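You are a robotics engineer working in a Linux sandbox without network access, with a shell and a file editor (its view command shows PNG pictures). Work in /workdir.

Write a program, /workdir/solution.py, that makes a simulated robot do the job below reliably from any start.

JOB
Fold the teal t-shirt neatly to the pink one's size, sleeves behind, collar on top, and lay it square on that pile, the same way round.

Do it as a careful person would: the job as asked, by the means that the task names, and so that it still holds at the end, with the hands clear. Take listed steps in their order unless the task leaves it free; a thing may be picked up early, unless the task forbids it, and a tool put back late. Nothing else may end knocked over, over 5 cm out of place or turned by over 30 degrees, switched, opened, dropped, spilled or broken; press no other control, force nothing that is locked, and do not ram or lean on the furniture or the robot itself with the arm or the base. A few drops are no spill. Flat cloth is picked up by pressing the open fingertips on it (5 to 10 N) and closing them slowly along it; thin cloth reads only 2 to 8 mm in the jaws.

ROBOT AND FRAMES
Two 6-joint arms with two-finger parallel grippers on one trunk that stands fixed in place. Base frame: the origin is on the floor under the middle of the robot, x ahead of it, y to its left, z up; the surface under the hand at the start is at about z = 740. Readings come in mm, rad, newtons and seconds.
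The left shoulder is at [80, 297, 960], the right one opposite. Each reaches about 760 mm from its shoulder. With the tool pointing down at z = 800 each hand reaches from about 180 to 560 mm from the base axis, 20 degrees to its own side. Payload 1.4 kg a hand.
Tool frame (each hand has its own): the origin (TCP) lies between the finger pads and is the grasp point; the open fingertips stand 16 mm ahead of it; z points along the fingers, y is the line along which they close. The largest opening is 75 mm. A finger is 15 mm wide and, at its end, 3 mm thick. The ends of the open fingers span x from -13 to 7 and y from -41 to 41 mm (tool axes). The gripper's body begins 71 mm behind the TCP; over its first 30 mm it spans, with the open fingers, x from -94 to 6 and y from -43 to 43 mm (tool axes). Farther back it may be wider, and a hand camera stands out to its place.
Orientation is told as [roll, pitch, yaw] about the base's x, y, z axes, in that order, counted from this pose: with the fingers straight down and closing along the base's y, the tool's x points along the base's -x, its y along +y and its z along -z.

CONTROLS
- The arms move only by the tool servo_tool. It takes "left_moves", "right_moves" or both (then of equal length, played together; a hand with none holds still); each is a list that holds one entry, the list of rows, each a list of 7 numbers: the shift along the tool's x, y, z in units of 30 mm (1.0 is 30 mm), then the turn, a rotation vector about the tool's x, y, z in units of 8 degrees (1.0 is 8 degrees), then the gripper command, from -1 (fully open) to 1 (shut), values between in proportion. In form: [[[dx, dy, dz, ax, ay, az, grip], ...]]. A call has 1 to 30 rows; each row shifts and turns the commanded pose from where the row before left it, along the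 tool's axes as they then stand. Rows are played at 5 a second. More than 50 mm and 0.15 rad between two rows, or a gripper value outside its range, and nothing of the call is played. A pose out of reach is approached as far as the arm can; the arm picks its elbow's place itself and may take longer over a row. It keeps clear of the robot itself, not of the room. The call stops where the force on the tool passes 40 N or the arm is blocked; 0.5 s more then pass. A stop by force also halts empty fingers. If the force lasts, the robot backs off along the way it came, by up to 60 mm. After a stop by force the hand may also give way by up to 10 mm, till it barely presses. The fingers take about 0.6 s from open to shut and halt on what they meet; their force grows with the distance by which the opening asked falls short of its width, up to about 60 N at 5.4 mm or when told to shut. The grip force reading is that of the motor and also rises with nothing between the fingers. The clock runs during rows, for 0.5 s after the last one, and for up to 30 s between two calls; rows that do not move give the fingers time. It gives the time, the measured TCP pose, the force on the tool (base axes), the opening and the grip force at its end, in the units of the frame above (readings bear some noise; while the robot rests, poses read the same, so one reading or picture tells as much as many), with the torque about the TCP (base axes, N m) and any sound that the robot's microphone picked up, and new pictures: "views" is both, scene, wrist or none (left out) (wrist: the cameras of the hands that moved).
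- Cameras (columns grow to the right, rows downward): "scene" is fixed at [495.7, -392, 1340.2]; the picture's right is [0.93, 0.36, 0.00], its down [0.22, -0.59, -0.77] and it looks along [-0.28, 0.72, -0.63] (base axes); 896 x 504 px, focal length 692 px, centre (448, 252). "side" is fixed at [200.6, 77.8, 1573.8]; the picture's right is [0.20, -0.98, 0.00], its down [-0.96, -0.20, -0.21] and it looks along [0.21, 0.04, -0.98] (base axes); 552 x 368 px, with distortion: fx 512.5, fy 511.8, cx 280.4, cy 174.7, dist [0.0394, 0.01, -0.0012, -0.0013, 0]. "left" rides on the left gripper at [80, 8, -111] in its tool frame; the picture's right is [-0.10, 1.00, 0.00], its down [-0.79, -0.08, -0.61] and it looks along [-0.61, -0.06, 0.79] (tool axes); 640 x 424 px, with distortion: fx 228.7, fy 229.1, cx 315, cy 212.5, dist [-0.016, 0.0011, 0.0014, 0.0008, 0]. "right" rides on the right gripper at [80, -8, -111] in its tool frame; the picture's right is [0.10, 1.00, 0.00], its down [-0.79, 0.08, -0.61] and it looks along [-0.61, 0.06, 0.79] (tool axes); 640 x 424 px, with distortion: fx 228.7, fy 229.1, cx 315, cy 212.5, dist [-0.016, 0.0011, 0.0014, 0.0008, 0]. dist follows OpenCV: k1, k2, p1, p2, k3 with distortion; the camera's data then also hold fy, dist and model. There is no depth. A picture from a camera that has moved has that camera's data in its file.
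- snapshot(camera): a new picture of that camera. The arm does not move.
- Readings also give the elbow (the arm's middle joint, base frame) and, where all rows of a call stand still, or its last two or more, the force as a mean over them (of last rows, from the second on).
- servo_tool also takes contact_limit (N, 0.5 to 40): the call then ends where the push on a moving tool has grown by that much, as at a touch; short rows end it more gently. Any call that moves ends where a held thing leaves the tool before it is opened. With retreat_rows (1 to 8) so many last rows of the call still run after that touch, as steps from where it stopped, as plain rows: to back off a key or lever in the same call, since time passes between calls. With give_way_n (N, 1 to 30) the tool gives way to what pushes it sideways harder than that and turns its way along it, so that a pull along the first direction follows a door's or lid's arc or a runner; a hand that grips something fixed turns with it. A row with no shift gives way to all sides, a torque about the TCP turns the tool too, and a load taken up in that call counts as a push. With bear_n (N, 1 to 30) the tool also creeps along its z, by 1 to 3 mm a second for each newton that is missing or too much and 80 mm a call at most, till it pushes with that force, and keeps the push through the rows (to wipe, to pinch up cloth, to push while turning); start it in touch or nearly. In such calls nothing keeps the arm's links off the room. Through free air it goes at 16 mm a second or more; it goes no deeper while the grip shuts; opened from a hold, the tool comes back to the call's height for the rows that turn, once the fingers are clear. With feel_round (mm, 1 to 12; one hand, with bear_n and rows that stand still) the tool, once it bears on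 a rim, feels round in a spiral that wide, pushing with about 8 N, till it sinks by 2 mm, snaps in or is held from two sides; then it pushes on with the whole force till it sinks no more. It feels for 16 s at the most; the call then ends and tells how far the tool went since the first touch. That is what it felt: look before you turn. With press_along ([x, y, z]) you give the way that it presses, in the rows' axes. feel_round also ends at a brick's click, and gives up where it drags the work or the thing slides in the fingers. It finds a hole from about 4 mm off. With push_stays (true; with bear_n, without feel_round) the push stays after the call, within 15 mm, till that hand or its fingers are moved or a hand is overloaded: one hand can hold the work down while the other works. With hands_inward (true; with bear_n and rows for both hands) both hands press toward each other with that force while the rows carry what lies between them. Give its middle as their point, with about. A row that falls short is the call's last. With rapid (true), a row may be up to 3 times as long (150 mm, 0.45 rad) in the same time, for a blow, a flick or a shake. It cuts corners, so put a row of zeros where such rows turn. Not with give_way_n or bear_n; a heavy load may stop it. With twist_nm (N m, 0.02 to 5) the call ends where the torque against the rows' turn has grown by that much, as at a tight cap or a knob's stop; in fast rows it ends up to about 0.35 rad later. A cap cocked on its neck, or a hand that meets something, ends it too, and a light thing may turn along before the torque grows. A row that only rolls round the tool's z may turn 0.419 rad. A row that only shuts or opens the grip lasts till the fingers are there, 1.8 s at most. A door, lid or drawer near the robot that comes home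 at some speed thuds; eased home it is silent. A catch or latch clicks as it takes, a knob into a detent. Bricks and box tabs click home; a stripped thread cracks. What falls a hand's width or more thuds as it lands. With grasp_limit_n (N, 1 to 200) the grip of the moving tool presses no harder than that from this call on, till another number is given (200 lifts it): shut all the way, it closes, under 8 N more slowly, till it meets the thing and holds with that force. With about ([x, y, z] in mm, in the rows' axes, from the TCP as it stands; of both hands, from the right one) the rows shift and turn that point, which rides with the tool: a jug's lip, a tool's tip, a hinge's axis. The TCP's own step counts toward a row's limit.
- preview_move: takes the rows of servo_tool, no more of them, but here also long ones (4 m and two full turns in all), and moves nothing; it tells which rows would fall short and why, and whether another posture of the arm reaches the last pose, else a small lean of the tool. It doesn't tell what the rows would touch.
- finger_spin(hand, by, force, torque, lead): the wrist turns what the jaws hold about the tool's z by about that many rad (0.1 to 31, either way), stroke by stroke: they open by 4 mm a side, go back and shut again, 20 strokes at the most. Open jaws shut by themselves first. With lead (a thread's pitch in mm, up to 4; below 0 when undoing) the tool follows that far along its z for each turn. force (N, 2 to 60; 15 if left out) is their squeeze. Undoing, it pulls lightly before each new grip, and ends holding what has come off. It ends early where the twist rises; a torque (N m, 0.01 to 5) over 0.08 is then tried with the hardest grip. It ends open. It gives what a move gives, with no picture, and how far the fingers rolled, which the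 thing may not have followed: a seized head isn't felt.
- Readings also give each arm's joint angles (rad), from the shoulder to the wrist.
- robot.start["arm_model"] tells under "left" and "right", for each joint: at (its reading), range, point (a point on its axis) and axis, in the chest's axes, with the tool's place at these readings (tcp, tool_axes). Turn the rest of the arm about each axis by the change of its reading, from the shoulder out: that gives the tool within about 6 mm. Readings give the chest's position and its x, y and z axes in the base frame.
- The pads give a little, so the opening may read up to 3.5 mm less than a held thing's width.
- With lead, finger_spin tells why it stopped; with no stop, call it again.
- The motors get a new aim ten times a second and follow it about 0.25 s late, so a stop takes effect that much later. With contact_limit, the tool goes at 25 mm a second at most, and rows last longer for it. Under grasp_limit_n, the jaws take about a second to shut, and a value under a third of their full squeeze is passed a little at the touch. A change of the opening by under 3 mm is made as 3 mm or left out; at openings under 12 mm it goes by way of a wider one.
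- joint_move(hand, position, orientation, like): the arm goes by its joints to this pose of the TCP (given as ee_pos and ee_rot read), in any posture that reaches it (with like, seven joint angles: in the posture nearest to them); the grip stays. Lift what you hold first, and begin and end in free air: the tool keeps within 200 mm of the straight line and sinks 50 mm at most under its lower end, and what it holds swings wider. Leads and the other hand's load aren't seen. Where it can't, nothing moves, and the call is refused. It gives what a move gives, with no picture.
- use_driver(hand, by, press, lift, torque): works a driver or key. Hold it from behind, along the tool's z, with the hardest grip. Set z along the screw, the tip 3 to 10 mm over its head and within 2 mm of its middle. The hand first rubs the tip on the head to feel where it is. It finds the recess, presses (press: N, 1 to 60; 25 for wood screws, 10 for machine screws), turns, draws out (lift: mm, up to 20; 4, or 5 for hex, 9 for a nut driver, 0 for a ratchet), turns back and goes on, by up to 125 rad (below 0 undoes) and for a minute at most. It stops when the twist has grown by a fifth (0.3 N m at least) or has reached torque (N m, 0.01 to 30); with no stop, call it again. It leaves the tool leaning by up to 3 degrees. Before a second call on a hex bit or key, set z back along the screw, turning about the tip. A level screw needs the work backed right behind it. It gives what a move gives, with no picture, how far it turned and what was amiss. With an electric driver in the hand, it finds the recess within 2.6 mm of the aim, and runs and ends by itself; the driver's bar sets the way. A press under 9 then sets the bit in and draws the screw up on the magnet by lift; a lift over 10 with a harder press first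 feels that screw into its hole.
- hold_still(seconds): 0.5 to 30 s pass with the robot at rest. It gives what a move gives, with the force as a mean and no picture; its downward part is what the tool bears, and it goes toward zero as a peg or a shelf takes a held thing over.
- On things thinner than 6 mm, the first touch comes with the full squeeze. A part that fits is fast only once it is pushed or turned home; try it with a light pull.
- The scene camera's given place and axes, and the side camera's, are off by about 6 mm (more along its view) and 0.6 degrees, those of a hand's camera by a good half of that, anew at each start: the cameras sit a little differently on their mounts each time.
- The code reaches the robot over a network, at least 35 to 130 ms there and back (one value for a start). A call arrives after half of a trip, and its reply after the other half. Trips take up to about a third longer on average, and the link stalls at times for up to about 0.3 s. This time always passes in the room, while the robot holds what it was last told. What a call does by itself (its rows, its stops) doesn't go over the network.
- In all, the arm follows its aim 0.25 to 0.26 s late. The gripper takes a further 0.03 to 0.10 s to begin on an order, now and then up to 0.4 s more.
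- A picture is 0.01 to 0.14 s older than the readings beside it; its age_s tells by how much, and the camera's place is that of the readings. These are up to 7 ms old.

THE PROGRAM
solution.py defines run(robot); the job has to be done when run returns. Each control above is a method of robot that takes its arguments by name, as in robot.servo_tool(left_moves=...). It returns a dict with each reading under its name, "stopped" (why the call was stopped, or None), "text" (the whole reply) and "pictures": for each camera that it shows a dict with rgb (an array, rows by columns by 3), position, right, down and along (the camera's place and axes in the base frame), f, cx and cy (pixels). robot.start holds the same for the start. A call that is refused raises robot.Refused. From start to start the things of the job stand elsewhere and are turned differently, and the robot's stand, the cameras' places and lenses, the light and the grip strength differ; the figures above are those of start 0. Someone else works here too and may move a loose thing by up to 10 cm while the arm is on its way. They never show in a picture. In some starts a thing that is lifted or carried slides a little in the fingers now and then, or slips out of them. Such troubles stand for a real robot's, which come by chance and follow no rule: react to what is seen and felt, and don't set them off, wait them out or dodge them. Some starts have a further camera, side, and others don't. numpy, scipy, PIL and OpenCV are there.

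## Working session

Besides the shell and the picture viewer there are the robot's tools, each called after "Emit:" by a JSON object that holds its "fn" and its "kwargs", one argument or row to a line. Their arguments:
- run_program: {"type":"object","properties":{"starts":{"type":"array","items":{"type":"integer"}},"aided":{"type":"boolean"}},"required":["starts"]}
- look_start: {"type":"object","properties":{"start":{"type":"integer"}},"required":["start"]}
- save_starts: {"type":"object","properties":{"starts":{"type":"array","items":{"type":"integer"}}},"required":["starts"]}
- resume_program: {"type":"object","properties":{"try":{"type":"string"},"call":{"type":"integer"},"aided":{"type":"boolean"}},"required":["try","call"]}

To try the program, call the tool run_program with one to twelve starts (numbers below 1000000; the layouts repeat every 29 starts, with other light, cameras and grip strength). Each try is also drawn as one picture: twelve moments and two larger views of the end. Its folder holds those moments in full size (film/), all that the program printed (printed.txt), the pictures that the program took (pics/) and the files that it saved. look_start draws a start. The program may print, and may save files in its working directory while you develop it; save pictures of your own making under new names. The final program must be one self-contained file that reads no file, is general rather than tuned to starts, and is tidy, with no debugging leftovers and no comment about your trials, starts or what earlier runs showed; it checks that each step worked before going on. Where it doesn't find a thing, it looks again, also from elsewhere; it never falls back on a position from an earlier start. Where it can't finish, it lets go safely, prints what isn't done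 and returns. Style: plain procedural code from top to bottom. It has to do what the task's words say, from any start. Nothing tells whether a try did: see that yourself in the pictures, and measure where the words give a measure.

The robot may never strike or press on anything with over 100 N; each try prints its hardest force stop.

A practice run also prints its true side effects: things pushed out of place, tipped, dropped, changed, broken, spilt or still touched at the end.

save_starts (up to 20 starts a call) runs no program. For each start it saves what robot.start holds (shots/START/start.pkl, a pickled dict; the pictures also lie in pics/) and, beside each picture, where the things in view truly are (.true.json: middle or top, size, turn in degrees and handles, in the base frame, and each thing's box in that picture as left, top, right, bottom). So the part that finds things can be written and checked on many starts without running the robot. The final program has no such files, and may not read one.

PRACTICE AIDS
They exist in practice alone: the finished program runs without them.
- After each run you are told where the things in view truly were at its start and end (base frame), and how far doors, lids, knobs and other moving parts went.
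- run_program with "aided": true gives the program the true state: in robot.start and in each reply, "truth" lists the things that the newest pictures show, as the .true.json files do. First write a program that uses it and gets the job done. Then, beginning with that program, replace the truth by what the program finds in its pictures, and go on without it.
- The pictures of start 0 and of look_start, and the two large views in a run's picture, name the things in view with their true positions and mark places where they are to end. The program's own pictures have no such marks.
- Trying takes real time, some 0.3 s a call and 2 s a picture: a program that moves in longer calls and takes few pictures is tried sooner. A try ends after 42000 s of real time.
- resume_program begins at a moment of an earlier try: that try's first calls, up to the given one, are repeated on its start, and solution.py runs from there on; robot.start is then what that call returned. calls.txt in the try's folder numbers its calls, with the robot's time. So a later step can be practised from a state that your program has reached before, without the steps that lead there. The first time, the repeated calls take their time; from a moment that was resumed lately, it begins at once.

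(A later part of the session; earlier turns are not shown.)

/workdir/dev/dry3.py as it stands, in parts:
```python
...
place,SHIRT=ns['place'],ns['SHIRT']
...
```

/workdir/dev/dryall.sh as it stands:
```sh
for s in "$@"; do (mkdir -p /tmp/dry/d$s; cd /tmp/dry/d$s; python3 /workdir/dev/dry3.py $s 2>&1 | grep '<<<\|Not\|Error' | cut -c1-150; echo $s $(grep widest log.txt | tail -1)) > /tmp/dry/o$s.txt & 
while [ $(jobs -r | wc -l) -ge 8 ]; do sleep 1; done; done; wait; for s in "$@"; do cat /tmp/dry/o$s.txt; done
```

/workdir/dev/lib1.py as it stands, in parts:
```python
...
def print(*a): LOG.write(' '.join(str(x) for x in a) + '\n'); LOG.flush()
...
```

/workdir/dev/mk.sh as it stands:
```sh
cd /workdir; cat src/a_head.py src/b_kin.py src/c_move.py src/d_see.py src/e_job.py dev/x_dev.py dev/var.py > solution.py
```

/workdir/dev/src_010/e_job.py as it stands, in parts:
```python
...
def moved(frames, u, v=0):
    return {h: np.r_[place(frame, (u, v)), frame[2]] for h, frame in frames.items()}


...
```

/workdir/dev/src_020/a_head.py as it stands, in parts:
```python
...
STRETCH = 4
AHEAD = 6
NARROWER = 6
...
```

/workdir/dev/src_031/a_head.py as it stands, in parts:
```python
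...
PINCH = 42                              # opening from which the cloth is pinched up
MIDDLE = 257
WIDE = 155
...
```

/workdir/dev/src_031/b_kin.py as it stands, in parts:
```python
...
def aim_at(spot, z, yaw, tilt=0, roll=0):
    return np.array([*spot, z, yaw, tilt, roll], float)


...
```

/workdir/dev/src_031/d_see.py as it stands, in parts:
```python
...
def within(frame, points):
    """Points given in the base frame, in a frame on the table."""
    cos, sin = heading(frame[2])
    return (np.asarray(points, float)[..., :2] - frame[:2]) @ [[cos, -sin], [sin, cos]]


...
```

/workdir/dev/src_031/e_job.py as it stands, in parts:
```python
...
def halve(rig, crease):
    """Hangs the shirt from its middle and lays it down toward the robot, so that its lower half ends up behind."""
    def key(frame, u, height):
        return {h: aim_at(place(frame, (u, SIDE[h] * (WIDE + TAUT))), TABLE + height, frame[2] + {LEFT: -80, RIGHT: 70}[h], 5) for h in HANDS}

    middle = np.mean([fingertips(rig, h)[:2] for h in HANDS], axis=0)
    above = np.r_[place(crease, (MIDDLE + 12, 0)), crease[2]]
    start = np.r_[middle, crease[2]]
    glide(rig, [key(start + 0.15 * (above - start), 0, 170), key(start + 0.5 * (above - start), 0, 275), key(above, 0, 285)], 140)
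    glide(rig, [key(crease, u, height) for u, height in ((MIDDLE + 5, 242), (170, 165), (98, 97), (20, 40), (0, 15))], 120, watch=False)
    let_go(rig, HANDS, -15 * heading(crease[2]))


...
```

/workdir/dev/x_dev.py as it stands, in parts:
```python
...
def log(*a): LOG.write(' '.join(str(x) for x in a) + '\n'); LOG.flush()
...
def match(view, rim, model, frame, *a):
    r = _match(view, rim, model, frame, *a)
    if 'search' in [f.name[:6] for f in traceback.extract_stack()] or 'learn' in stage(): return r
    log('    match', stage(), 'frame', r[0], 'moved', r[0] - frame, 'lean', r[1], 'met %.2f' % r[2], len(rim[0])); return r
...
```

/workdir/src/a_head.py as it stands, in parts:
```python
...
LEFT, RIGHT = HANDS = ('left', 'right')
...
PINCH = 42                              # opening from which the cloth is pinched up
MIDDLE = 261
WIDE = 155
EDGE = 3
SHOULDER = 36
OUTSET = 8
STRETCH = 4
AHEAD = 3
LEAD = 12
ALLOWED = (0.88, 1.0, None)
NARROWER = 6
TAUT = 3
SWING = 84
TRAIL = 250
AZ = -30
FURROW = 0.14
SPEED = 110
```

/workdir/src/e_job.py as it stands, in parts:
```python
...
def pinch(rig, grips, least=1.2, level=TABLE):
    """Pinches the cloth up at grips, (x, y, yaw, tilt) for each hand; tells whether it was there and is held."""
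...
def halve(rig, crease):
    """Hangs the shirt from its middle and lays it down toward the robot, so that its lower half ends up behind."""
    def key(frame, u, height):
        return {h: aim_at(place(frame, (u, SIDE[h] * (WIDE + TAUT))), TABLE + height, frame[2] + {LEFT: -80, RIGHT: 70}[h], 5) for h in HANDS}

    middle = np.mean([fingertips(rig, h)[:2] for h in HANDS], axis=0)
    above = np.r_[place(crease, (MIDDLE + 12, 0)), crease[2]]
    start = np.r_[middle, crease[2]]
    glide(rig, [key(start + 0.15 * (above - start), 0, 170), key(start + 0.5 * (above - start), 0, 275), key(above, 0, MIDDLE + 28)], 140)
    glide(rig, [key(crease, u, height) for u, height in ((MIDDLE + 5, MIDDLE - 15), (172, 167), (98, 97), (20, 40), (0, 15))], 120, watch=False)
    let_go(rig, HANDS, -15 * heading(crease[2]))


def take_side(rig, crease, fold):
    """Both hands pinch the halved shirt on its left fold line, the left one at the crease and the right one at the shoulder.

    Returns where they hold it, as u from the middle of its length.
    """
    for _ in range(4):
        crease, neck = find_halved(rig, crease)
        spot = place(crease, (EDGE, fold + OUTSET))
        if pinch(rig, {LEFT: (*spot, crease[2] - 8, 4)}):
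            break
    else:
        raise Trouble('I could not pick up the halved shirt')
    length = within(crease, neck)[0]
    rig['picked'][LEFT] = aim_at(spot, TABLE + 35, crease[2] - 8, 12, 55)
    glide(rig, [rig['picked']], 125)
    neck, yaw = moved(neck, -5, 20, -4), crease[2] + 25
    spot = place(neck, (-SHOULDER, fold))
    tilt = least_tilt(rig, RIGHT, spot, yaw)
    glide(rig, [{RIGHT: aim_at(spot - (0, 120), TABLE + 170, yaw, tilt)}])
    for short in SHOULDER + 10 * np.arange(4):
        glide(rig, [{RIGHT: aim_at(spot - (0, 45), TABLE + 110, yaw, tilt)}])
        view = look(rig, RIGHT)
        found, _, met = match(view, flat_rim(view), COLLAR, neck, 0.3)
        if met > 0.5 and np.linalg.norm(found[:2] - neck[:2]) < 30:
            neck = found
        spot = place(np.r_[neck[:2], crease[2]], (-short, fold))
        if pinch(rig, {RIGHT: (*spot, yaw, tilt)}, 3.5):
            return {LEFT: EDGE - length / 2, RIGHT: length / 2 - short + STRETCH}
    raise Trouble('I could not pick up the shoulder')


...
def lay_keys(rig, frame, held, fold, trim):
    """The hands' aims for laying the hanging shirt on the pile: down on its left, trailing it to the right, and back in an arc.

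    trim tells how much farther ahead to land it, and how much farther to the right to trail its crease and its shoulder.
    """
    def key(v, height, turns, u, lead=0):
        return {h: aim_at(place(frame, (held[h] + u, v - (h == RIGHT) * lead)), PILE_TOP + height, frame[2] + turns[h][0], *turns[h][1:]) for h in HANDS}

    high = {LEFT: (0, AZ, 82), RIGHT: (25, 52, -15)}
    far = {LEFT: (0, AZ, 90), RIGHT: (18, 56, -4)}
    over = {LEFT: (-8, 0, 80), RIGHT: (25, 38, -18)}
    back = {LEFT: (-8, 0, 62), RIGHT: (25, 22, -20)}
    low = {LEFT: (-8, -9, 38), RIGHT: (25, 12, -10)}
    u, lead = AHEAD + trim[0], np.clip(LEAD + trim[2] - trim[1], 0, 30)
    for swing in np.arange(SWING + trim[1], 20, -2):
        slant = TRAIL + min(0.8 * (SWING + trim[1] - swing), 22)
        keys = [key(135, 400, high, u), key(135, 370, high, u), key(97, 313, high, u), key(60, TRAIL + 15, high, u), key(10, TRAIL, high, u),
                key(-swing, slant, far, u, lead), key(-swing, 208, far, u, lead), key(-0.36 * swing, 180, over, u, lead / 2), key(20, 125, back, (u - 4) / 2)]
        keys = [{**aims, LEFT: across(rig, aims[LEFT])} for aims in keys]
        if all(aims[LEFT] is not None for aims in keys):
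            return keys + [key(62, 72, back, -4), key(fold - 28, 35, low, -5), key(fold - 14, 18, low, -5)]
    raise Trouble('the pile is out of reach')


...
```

View /tmp/a.png

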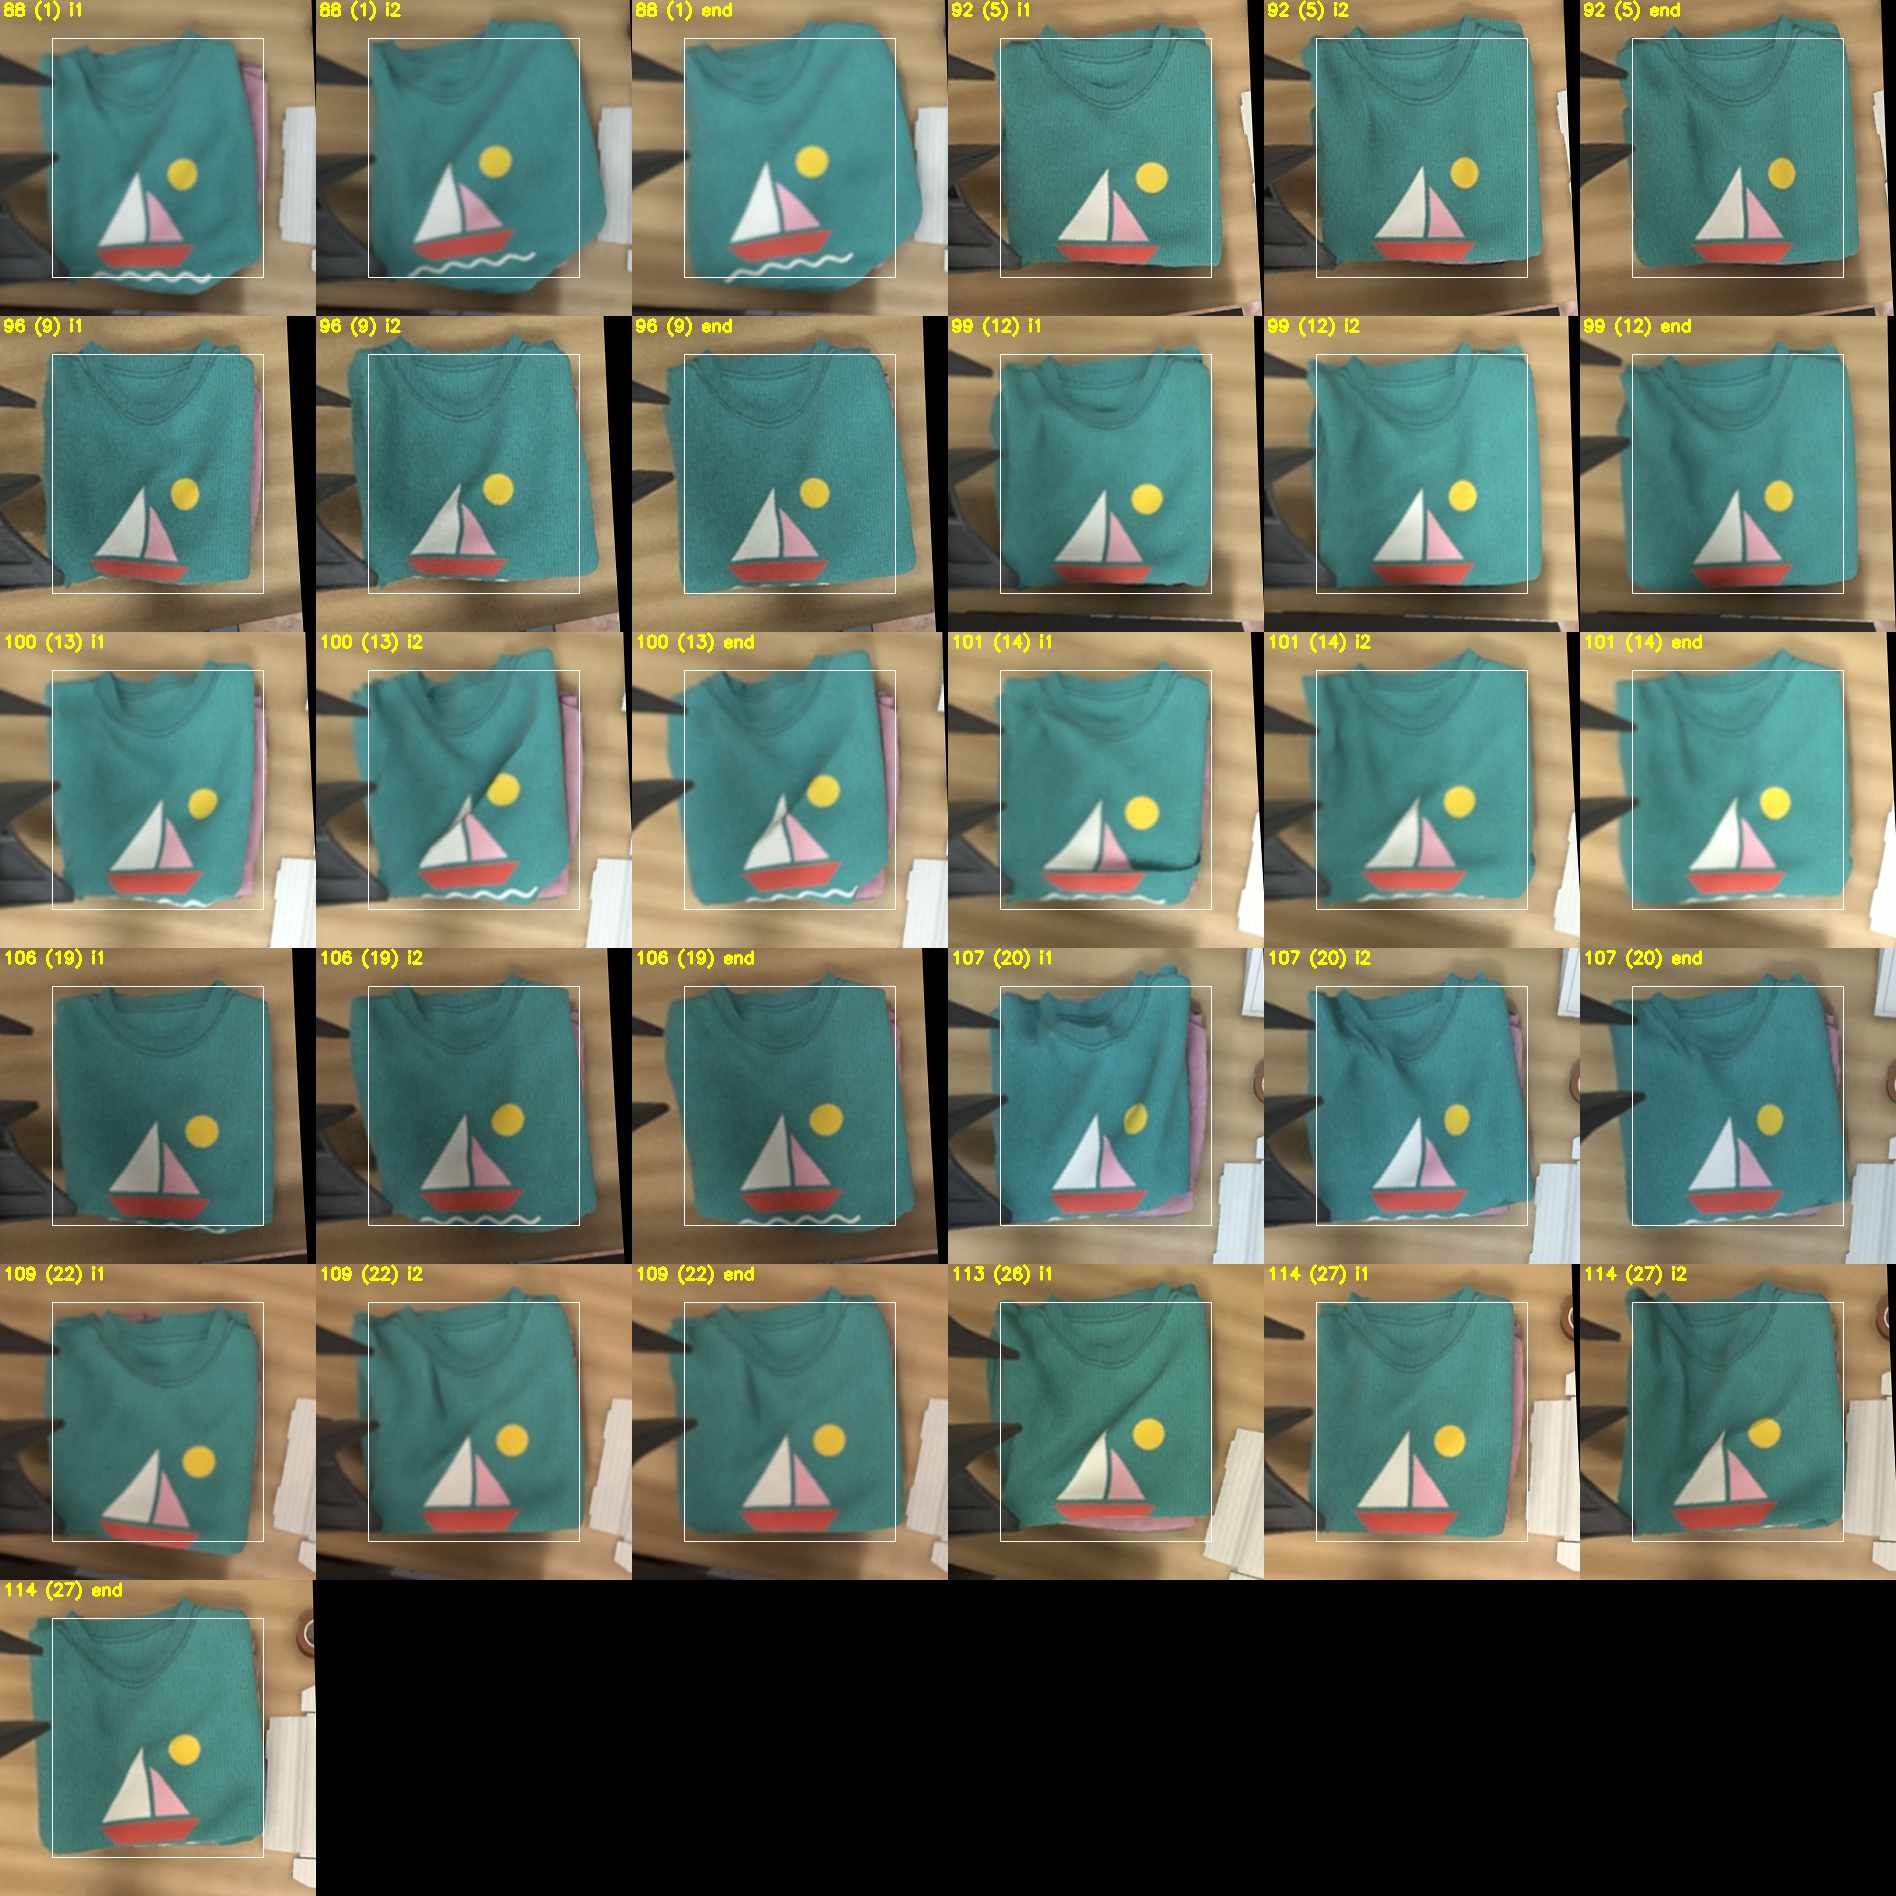

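```bash
cd /workdir; sed -n '/find_halved/,/widest/p' runs/033_start119/log.txt | cut -c1-190 | head -50; cat /tmp/g.py | head -40
```

```text
 52 take_side/find_halved      t=87.3 l [286.1 127.4 998.9] [ -1.  -6. -10.] F [-0.  1. -1.] w 22.4 0.1 
 52 take_side/find_halved      t=87.3 r [ 330.2 -219.4  981.7] [-0. -4. 22.] F [-3. -1. -2.] w 22.0 0.0 
  = search_print (array([ 28.3, -36.1,   6. ]), np.float32(0.9324414)) 
    match take_side/find_halved frame [293.2  -1.    3.2] moved [ 0.4  7.3 -2.8] lean [-0. -0.  0.] met 0.66 507
  = find_halved (array([293.6,  -8.3,   3.2]), array([509.6,  14.5,   6. ])) 
  grips {'left': array([290.4, 104.1,  -4.8,   4. ])}
 55 take_side/pinch            t=90.0 l [290.5 104.3 778.7] [-3. -9. -3.] F [0. 0. 1.] w 42.3 0.0 
    stirred [0, 0, 0]
 57 take_side/pinch            t=91.2 l [288.7 107.3 755.4] [-1. -7. -3.] F [-2.  1.  0.] w 42.3 0.0 
 58 take_side/pinch/bear       t=93.4 l [290.1 106.  739.5] [-2. -8. -3.] F [1. 1. 6.] w 42.3 0.1 
 59 take_side/pinch/bear       t=96.4 l [289.5 106.4 739.1] [-3. -8. -3.] F [ 1. -0. 10.] w 3.5 57.6 
 60 take_side/pinch/set_fingers t=97.3 l [289.5 106.5 739. ] [-3. -8. -3.] F [ 1. -0.  9.] w 3.5 57.7 
 61 take_side/pinch/shift      t=98.5 l [280.  114.2 773.5] [-1. -7. -3.] F [ 0.  0. -0.] w 3.5 58.0 
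 62 take_side                  t=100.5 l [289.  107.  776.9] [-42.  -6.   4.] F [-1.  0.  1.] w 3.1 58.1 
 63 take_side                  t=102.7 r [463.4  12.2 910.7] [  1. -28.  29.] F [4. 3. 1.] w 22.0 0.1 
 64 take_side                  t=104.1 r [464.5  95.8 849.5] [  1. -30.  29.] F [3. 2. 1.] w 22.0 0.1 
    match take_side frame [515.5  40.9   2.7] moved [13.   7.   0.7] lean [-0. -0.  0.] met 0.60 508
  grips {'right': array([473.8, 143.1,  28.2,  26. ])}
 67 take_side/pinch            t=105.8 r [476.  139.1 778.1] [  2. -32.  28.] F [5. 8. 0.] w 42.3 0.0 
    stirred [2, 0, 0]
 69 take_side/pinch            t=107.2 r [473.3 142.9 751.1] [  2. -32.  28.] F [-6. -6.  1.] w 42.3 0.1 
 70 take_side/pinch/bear       t=109.3 r [473.7 144.  745.6] [  3. -35.  28.] F [1. 1. 4.] w 42.3 0.0 
 71 take_side/pinch/bear       t=112.1 r [472.7 144.7 744.9] [  6. -39.  26.] F [2. 1. 6.] w 4.5 58.4 
 72 take_side/pinch/set_fingers t=113.1 r [472.6 144.5 744.7] [  6. -39.  26.] F [1. 2. 6.] w 4.5 58.0 
 73 take_side/pinch/shift      t=114.4 r [457.3 124.1 756.1] [  0. -26.  30.] F [-5. -6.  0.] w 4.5 58.1 
  = take_side {'left': np.float64(-105.4678205160657), 'right': np.float64(76.4678205160657)} 
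  = widest_swing -84.0 [-24, -26, -30, -30, -28, -12, -14, 0, 0] trim [0. 0. 0.]
import sys; sys.path.insert(0,'/workdir/dev')
from off import *
exec(open('/workdir/dev/x_state.py').read())
for d in runs(sys.argv[1]):
    s=int(d.split('start')[-1])
    if s not in STATE: continue
    f=np.array(STATE[s]['frame']); o=[]
    for l in open(d+'/log.txt'):
        m=re.match(r'\s*\d+ (lay_on_pile\S*)\s+t=\S+ ([lr]) \[(.*?)\].* w (\S+)',l)
        if m and ('let_go/set' in m[1] or 'pinch/bear' in m[1]):
            p=np.array(m[3].split(),float); o.append('%s%s %d %d %d'%(m[2],'B' if 'bear' in m[1] else '',*within(f,p),p[2]-781))
        if "grips {'right'" in l and o: o.append('aim %d %d'%tuple(within(f,np.array(re.search(r'\[(.*?)\]',l)[1].split(','),float))))
    print(s,' | '.join(o))
```

```bash
cd /workdir; cat > /tmp/sp.py <<'E'
import sys,re,glob,numpy as np
for b in sys.argv[1:]:
  for d in sorted(glob.glob(f'/workdir/runs/{b}_start*'),key=lambda d:int(d.split('start')[-1])):
    try: L=open(d+'/log.txt').read().split('\n')
    except: continue
    s=int(d.split('start')[-1]); lp=rp=None; held=None; air=[]; ins=None; sw=None; mv=None; hl=None; rw=None
    for l in L:
        m=re.match(r'\s*\d+ (\S+)\s+t=\S+ ([lr]) \[(.*?)\].* w (\S+)',l)
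        if m:
            p=np.array(m[3].split(),float)
            if m[1]=='take_side' and m[2]=='l' and held is None: lp=p
            if m[1].startswith('take_side/pinch/set') and m[2]=='r': rp=p; rw=m[4]
            if m[1]=='lay_on_pile' and ins is None: air.append(p)
        if 'match take_side frame' in l: mv=re.search(r'moved \[(.*?)\]',l)[1]+' '+re.search(r'met (\S+)',l)[1]
        if '= find_halved' in l:
            a=[np.array(x.split(','),float) for x in re.findall(r'array\(\[(.*?)\]\)',l)]; hl=np.hypot(*(a[1]-a[0])[:2]); ang=(a[0][2],a[1][2])
        if '= take_side' in l: held=[float(x) for x in re.findall(r'float64\((.*?)\)',l)]
        if 'widest' in l and sw is None: sw=l.split()[2]
        if 'inspect i1' in l: ins=l.split('i1')[1]
    if held is None or lp is None: continue
    D=np.linalg.norm((lp-rp)[:2])
    print(b,s,s%29,'len %.0f ang %.0f %.0f pinch %.0f held %.0f slack %.0f'%(hl,*ang,D,held[1]-held[0],D-held[1]+held[0]),'air',[int(np.linalg.norm(air[i]-air[i+1])) for i in range(0,min(6,len(air)-1),2)],'w',rw,'sw',sw,'mv',mv,ins or '')
E
python3 /tmp/sp.py 031 032 033
```

```text
031 1 1 len 226 ang 2 2 pinch 184 held 191 slack -8 air [183, 187, 189] w 4.4 sw -52.0 mv  2.1 -2.3  1.3 0.80 
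031 12 12 len 221 ang 0 4 pinch 200 held 186 slack 14 air [190, 190, 182] w 4.5 sw -96.0 mv 21.4  7.8 -1.6 0.65 
031 13 13 len 223 ang -2 3 pinch 180 held 188 slack -7 air [180, 186, 188] w 5.6 sw -82.0 mv  3.7 -4.5 -0.8 0.87 
031 27 27 len 231 ang -2 1 pinch 193 held 196 slack -3 air [195, 193, 192] w 7.5 sw -84.0 mv   6.8 -14.8  -2.3 0.81 
031 28 28 len 226 ang -0 3 pinch 180 held 190 slack -11 air [180, 183, 184] w 8.4 sw -96.0 mv  1.2 -2.1 -5.5 0.77 
031 34 5 len 223 ang 2 3 pinch 188 held 188 slack -0 air [181, 185, 189] w 5.2 sw -92.0 mv  11.9 -10.8   1.4 0.78 
031 35 6 len 224 ang 4 6 pinch 196 held 189 slack 7 air [189, 189, 193] w 5.2 sw -96.0 mv 10.6 -7.5 -1.1 0.99 
031 38 9 len 219 ang 2 3 pinch 187 held 184 slack 3 air [183, 182, 184] w 4.3 sw -96.0 mv 12.1 -9.3  0.8 0.85 
031 43 14 len 230 ang 1 2 pinch 183 held 195 slack -12 air [186, 189, 193] w 4.5 sw -96.0 mv -0.8 -0.3  0.4 1.00 
031 44 15 len 224 ang 4 6 pinch 194 held 189 slack 6 air [183, 185, 187] w 5.6 sw -96.0 mv 12.8 -5.1  1.2 0.73 
031 56 27 len 224 ang 0 4 pinch 189 held 189 slack 0 air [186, 187, 186] w 4.6 sw -78.0 mv 11.9 -2.3 -0.7 0.61 
031 67 9 len 230 ang 1 2 pinch 192 held 195 slack -3 air [189, 192, 194] w 3.8 sw -96.0 mv  4.9 -4.1 -1.5 0.98 
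032 88 1 len 229 ang 3 4 pinch 182 held 194 slack -13 air [189, 190, 187] w 3.9 sw -58.0 mv -2.7 -5.2 -1.3 0.97  [1.17, 0.75, 0.38, 0.22, 0.79, 0.7] [ 15.3  -5.7 -12.1]
032 92 5 len 224 ang 4 4 pinch 193 held 189 slack 4 air [188, 190, 189] w 5.7 sw -84.0 mv 16.1 -9.2  3.4 0.64  [0.49, 0.64, 0.34, 0.25, 0.07, 0.69] [-8.1  8.6  7.4]
032 96 9 len 229 ang 1 3 pinch 195 held 194 slack 1 air [190, 193, 196] w 6.0 sw -84.0 mv 10.3 -9.1  3.4 0.75  [0.43, 0.65, 0.14, 0.13, 0.29, 0.2] [ -9.  -14.3  -5.2]
032 99 12 len 223 ang 4 5 pinch 194 held 188 slack 6 air [189, 189, 189] w 5.5 sw -84.0 mv 13.3 -3.7  4.1 0.62  [0.34, 0.4, 0.33, 0.33, 0.14, 0.67] [-3.9 -1.1  3.4]
032 100 13 len 232 ang 1 3 pinch 179 held 187 slack -7 air [185, 187, 187] w 5.6 sw -78.0 mv 3.1 9.  5.  0.91  [0.42, 0.51, 0.34, 0.24, 0.29, 0.12] [ -3.9 -21.7  -7.6]
032 101 14 len 222 ang 0 4 pinch 176 held 186 slack -11 air [183, 185, 184] w 5.2 sw -84.0 mv   1.7 -11.4  -2.  1.00  [0.3, 0.46, 0.31, 0.29, 0.08, 3.34] [ -4.  -13.4  -0.8]
032 106 19 len 224 ang 3 3 pinch 191 held 189 slack 2 air [188, 191, 187] w 3.8 sw -84.0 mv 12.7  3.1  2.1 0.62  [0.63, 0.39, 0.48, 0.39, 0.21, 0.34] [ 9.7  9.6 12.5]
032 107 20 len 229 ang 2 2 pinch 185 held 194 slack -8 air [187, 191, 191] w 5.3 sw -64.0 mv  5.4 -9.4  0.7 0.86  [0.99, 1.02, 0.64, 0.42, 0.51, 0.12] [-15.9 -25.6 -19.7]
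032 109 22 len 222 ang 3 6 pinch 190 held 186 slack 4 air [188, 187, 188] w 3.9 sw -64.0 mv 14.5  7.8  1.6 0.60  [0.52, 0.58, 0.49, 0.43, 0.32, 0.33] [ 14.5 -14.3  -3.8]
032 113 26 len 220 ang 3 4 pinch 173 held 185 slack -12 air [178, 182, 183] w 5.2 sw -84.0 mv 16.2 39.2  5.3 0.57  [0.46, 0.97, 0.39, 0.28, 0.07, 0.2] [-20.9  -3.   -0.6]
032 114 27 len 227 ang 0 4 pinch 189 held 191 slack -2 air [188, 189, 195] w 5.2 sw -76.0 mv  8.9 -9.3 -2.1 0.80  [0.7, 0.81, 0.26, 0.15, 0.5, 0.18] [ -2.8 -20.2 -10.9]
033 117 1 len 217 ang 3 3 pinch 192 held 182 slack 10 air [182, 184, 181] w 4.0 sw -56.0 mv 16.1 12.6  4.4 0.51  [0.19, 0.39, 0.38, 0.32, 0.63, 2.87] [ 9.7 -4.9 -2.9]
033 118 2 len 215 ang 1 5 pinch 173 held 179 slack -7 air [173, 178, 178] w 5.4 sw -62.0 mv 23.1 60.9  1.9 0.64  [0.61, 0.65, 0.54, 0.37, 0.28, 0.16] [ 16.3 -20.1  -2.5]
033 119 3 len 217 ang 3 6 pinch 187 held 182 slack 5 air [189, 188, 185] w 4.5 sw -84.0 mv 13.   7.   0.7 0.60  [0.06, 0.24, 0.19, 0.15, 1.09, 4.57] [  5.7 -10.6  -1.4]
033 123 7 len 219 ang 3 3 pinch 184 held 174 slack 10 air [175, 179, 177] w 4.5 sw -84.0 mv  3.1 -7.8  2.7 0.58  [1.11, 1.07, 0.64, 0.42, 0.27, 0.72] [ 1.8  0.8 -0. ]
033 128 12 len 217 ang 0 4 pinch 175 held 181 slack -6 air [176, 178, 178] w 4.9 sw -84.0 mv 21.7 71.5  5.5 0.63  [0.43, 0.25, 0.24, 0.24, 0.01, 1.13] [ 6.3 -0.6 -1.2]
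033 129 13 len 221 ang -0 5 pinch 183 held 165 slack 18 air [163, 171, 166] w 4.8 sw -78.0 mv  0.  14.9  7.1 0.50  [0.22, 1.2, 0.77, 0.41, 1.04, 3.21] [ 30.  -12.3  -1.1]
033 133 17 len 218 ang 0 3 pinch 170 held 183 slack -13 air [176, 179, 180] w 6.3 sw -84.0 mv 18.1 38.7  5.3 0.57  [0.38, 0.31, 0.28, 0.23, 0.5, 0.83] [ 4.8 -7.9 -6.5]
033 136 20 len 216 ang 2 6 pinch 170 held 180 slack -11 air [174, 177, 179] w 6.5 sw -58.0 mv 27.1 33.6  1.2 0.66  [0.5, 0.71, 0.17, 0.15, 0.28, 0.92] [-5.2 -1.4  3.6]
033 138 22 len 216 ang 2 6 pinch 171 held 181 slack -9 air [174, 180, 180] w 4.7 sw -58.0 mv 15.5 65.6  3.1 0.59  [0.4, 0.4, 0.39, 0.35, 0.47, 4.56] [-5.2  0.1 -6.7]
033 141 25 len 218 ang -0 4 pinch 174 held 182 slack -8 air [177, 179, 177] w 5.4 sw -84.0 mv 28.8 49.2  0.1 0.64  [0.5, 0.7, 0.4, 0.24, 0.52, 1.62] [ 17.6 -19.2  -3.3]
033 142 26 len 215 ang 2 6 pinch 170 held 179 slack -9 air [173, 179, 180] w 4.2 sw -72.0 mv 22.9 27.1  0.3 0.53  [0.35, 0.4, 0.21, 0.19, 0.35, 0.2] [-1.4  1.6  1.1]
033 143 27 len 227 ang 1 5 pinch 190 held 191 slack -1 air [187, 189, 192] w 5.6 sw -78.0 mv 11.7 -8.7 -1.3 0.72  [0.61, 0.72, 0.4, 0.25, 0.36, 0.19] [ -0.5 -14.9 -14. ]
```

```bash
cd /workdir; cp -r src dev/src_033; python3 - <<'E'
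import re
p='src/a_head.py'; s=open(p).read()
for a,b in (('MIDDLE = 261','MIDDLE = 257'),('SHOULDER = 36','SHOULDER = 27'),('STRETCH = 4','SLACK = 5'),('AHEAD = 3','AHEAD = 6'),('ALLOWED = (0.88, 1.0, None)','ALLOWED = (1.0, 1.0, None)'),('NARROWER = 6','NARROWER = 8'),('FURROW = 0.14','FURROW = 0.2')):
    assert a in s,a; s=s.replace(a,b)
open(p,'w').write(s)
p='src/e_job.py'; s=open(p).read()
for a,b in (('''        spot = place(crease, (EDGE, fold + OUTSET))
        if pinch(rig, {LEFT: (*spot, crease[2] - 8, 4)}):''','''        corner = place(crease, (EDGE, fold + OUTSET))
        if pinch(rig, {LEFT: (*corner, crease[2] - 8, 4)}):'''),
('''    length = within(crease, neck)[0]
    rig['picked'][LEFT] = aim_at(spot,''','''    start = EDGE - within(crease, neck)[0] / 2
    rig['picked'][LEFT] = aim_at(corner,'''),
('moved(neck, -5, 20, -4)','moved(neck, 0, 14, -4)'),
('if met > 0.5 and np.linalg.norm(found[:2] - neck[:2]) < 30:','if met > 0.78 and np.linalg.norm(found[:2] - neck[:2]) < 25:'),
('return {LEFT: EDGE - length / 2, RIGHT: length / 2 - short + STRETCH}','return {LEFT: start, RIGHT: start + np.linalg.norm(spot - corner) - SLACK}'),
('slant = TRAIL + min(0.8 * (SWING + trim[1] - swing), 22)','slant = TRAIL + min(0.45 * (SWING + trim[1] - swing), 16)'),
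('key(20, 125, back, (u - 4) / 2)','key(20, 125, back, u / 2)'),
('key(62, 72, back, -4), key(fold - 28, 35, low, -5), key(fold - 14, 18, low, -5)','key(62, 72, back, -1), key(fold - 27, 35, low, -3), key(fold - 13, 18, low, -3)'),
('key(above, 0, MIDDLE + 28)','key(above, 0, 285)'),('(MIDDLE + 5, MIDDLE - 15), (172, 167)','(MIDDLE + 5, 242), (170, 165)')):
    assert a in s,a; s=s.replace(a,b)
open(p,'w').write(s)
E
bash dev/mk.sh; bash dev/dryall.sh 0 1 13 | cut -c1-110 | head -20
```

```text
0 = widest_swing -84.0 [-30, -30, -30, -30, -30, -12, -14, 0, 0] trim [0. 0. 0.]
1 = widest_swing -62.0 [-30, -30, -30, -30, -30, -14, -16, 0, 0] trim [0. 0. 0.]
13 = widest_swing -82.0 [-24, -26, -28, -26, -16, 10, 8, 0, 0] trim [0. 0. 0.]
```

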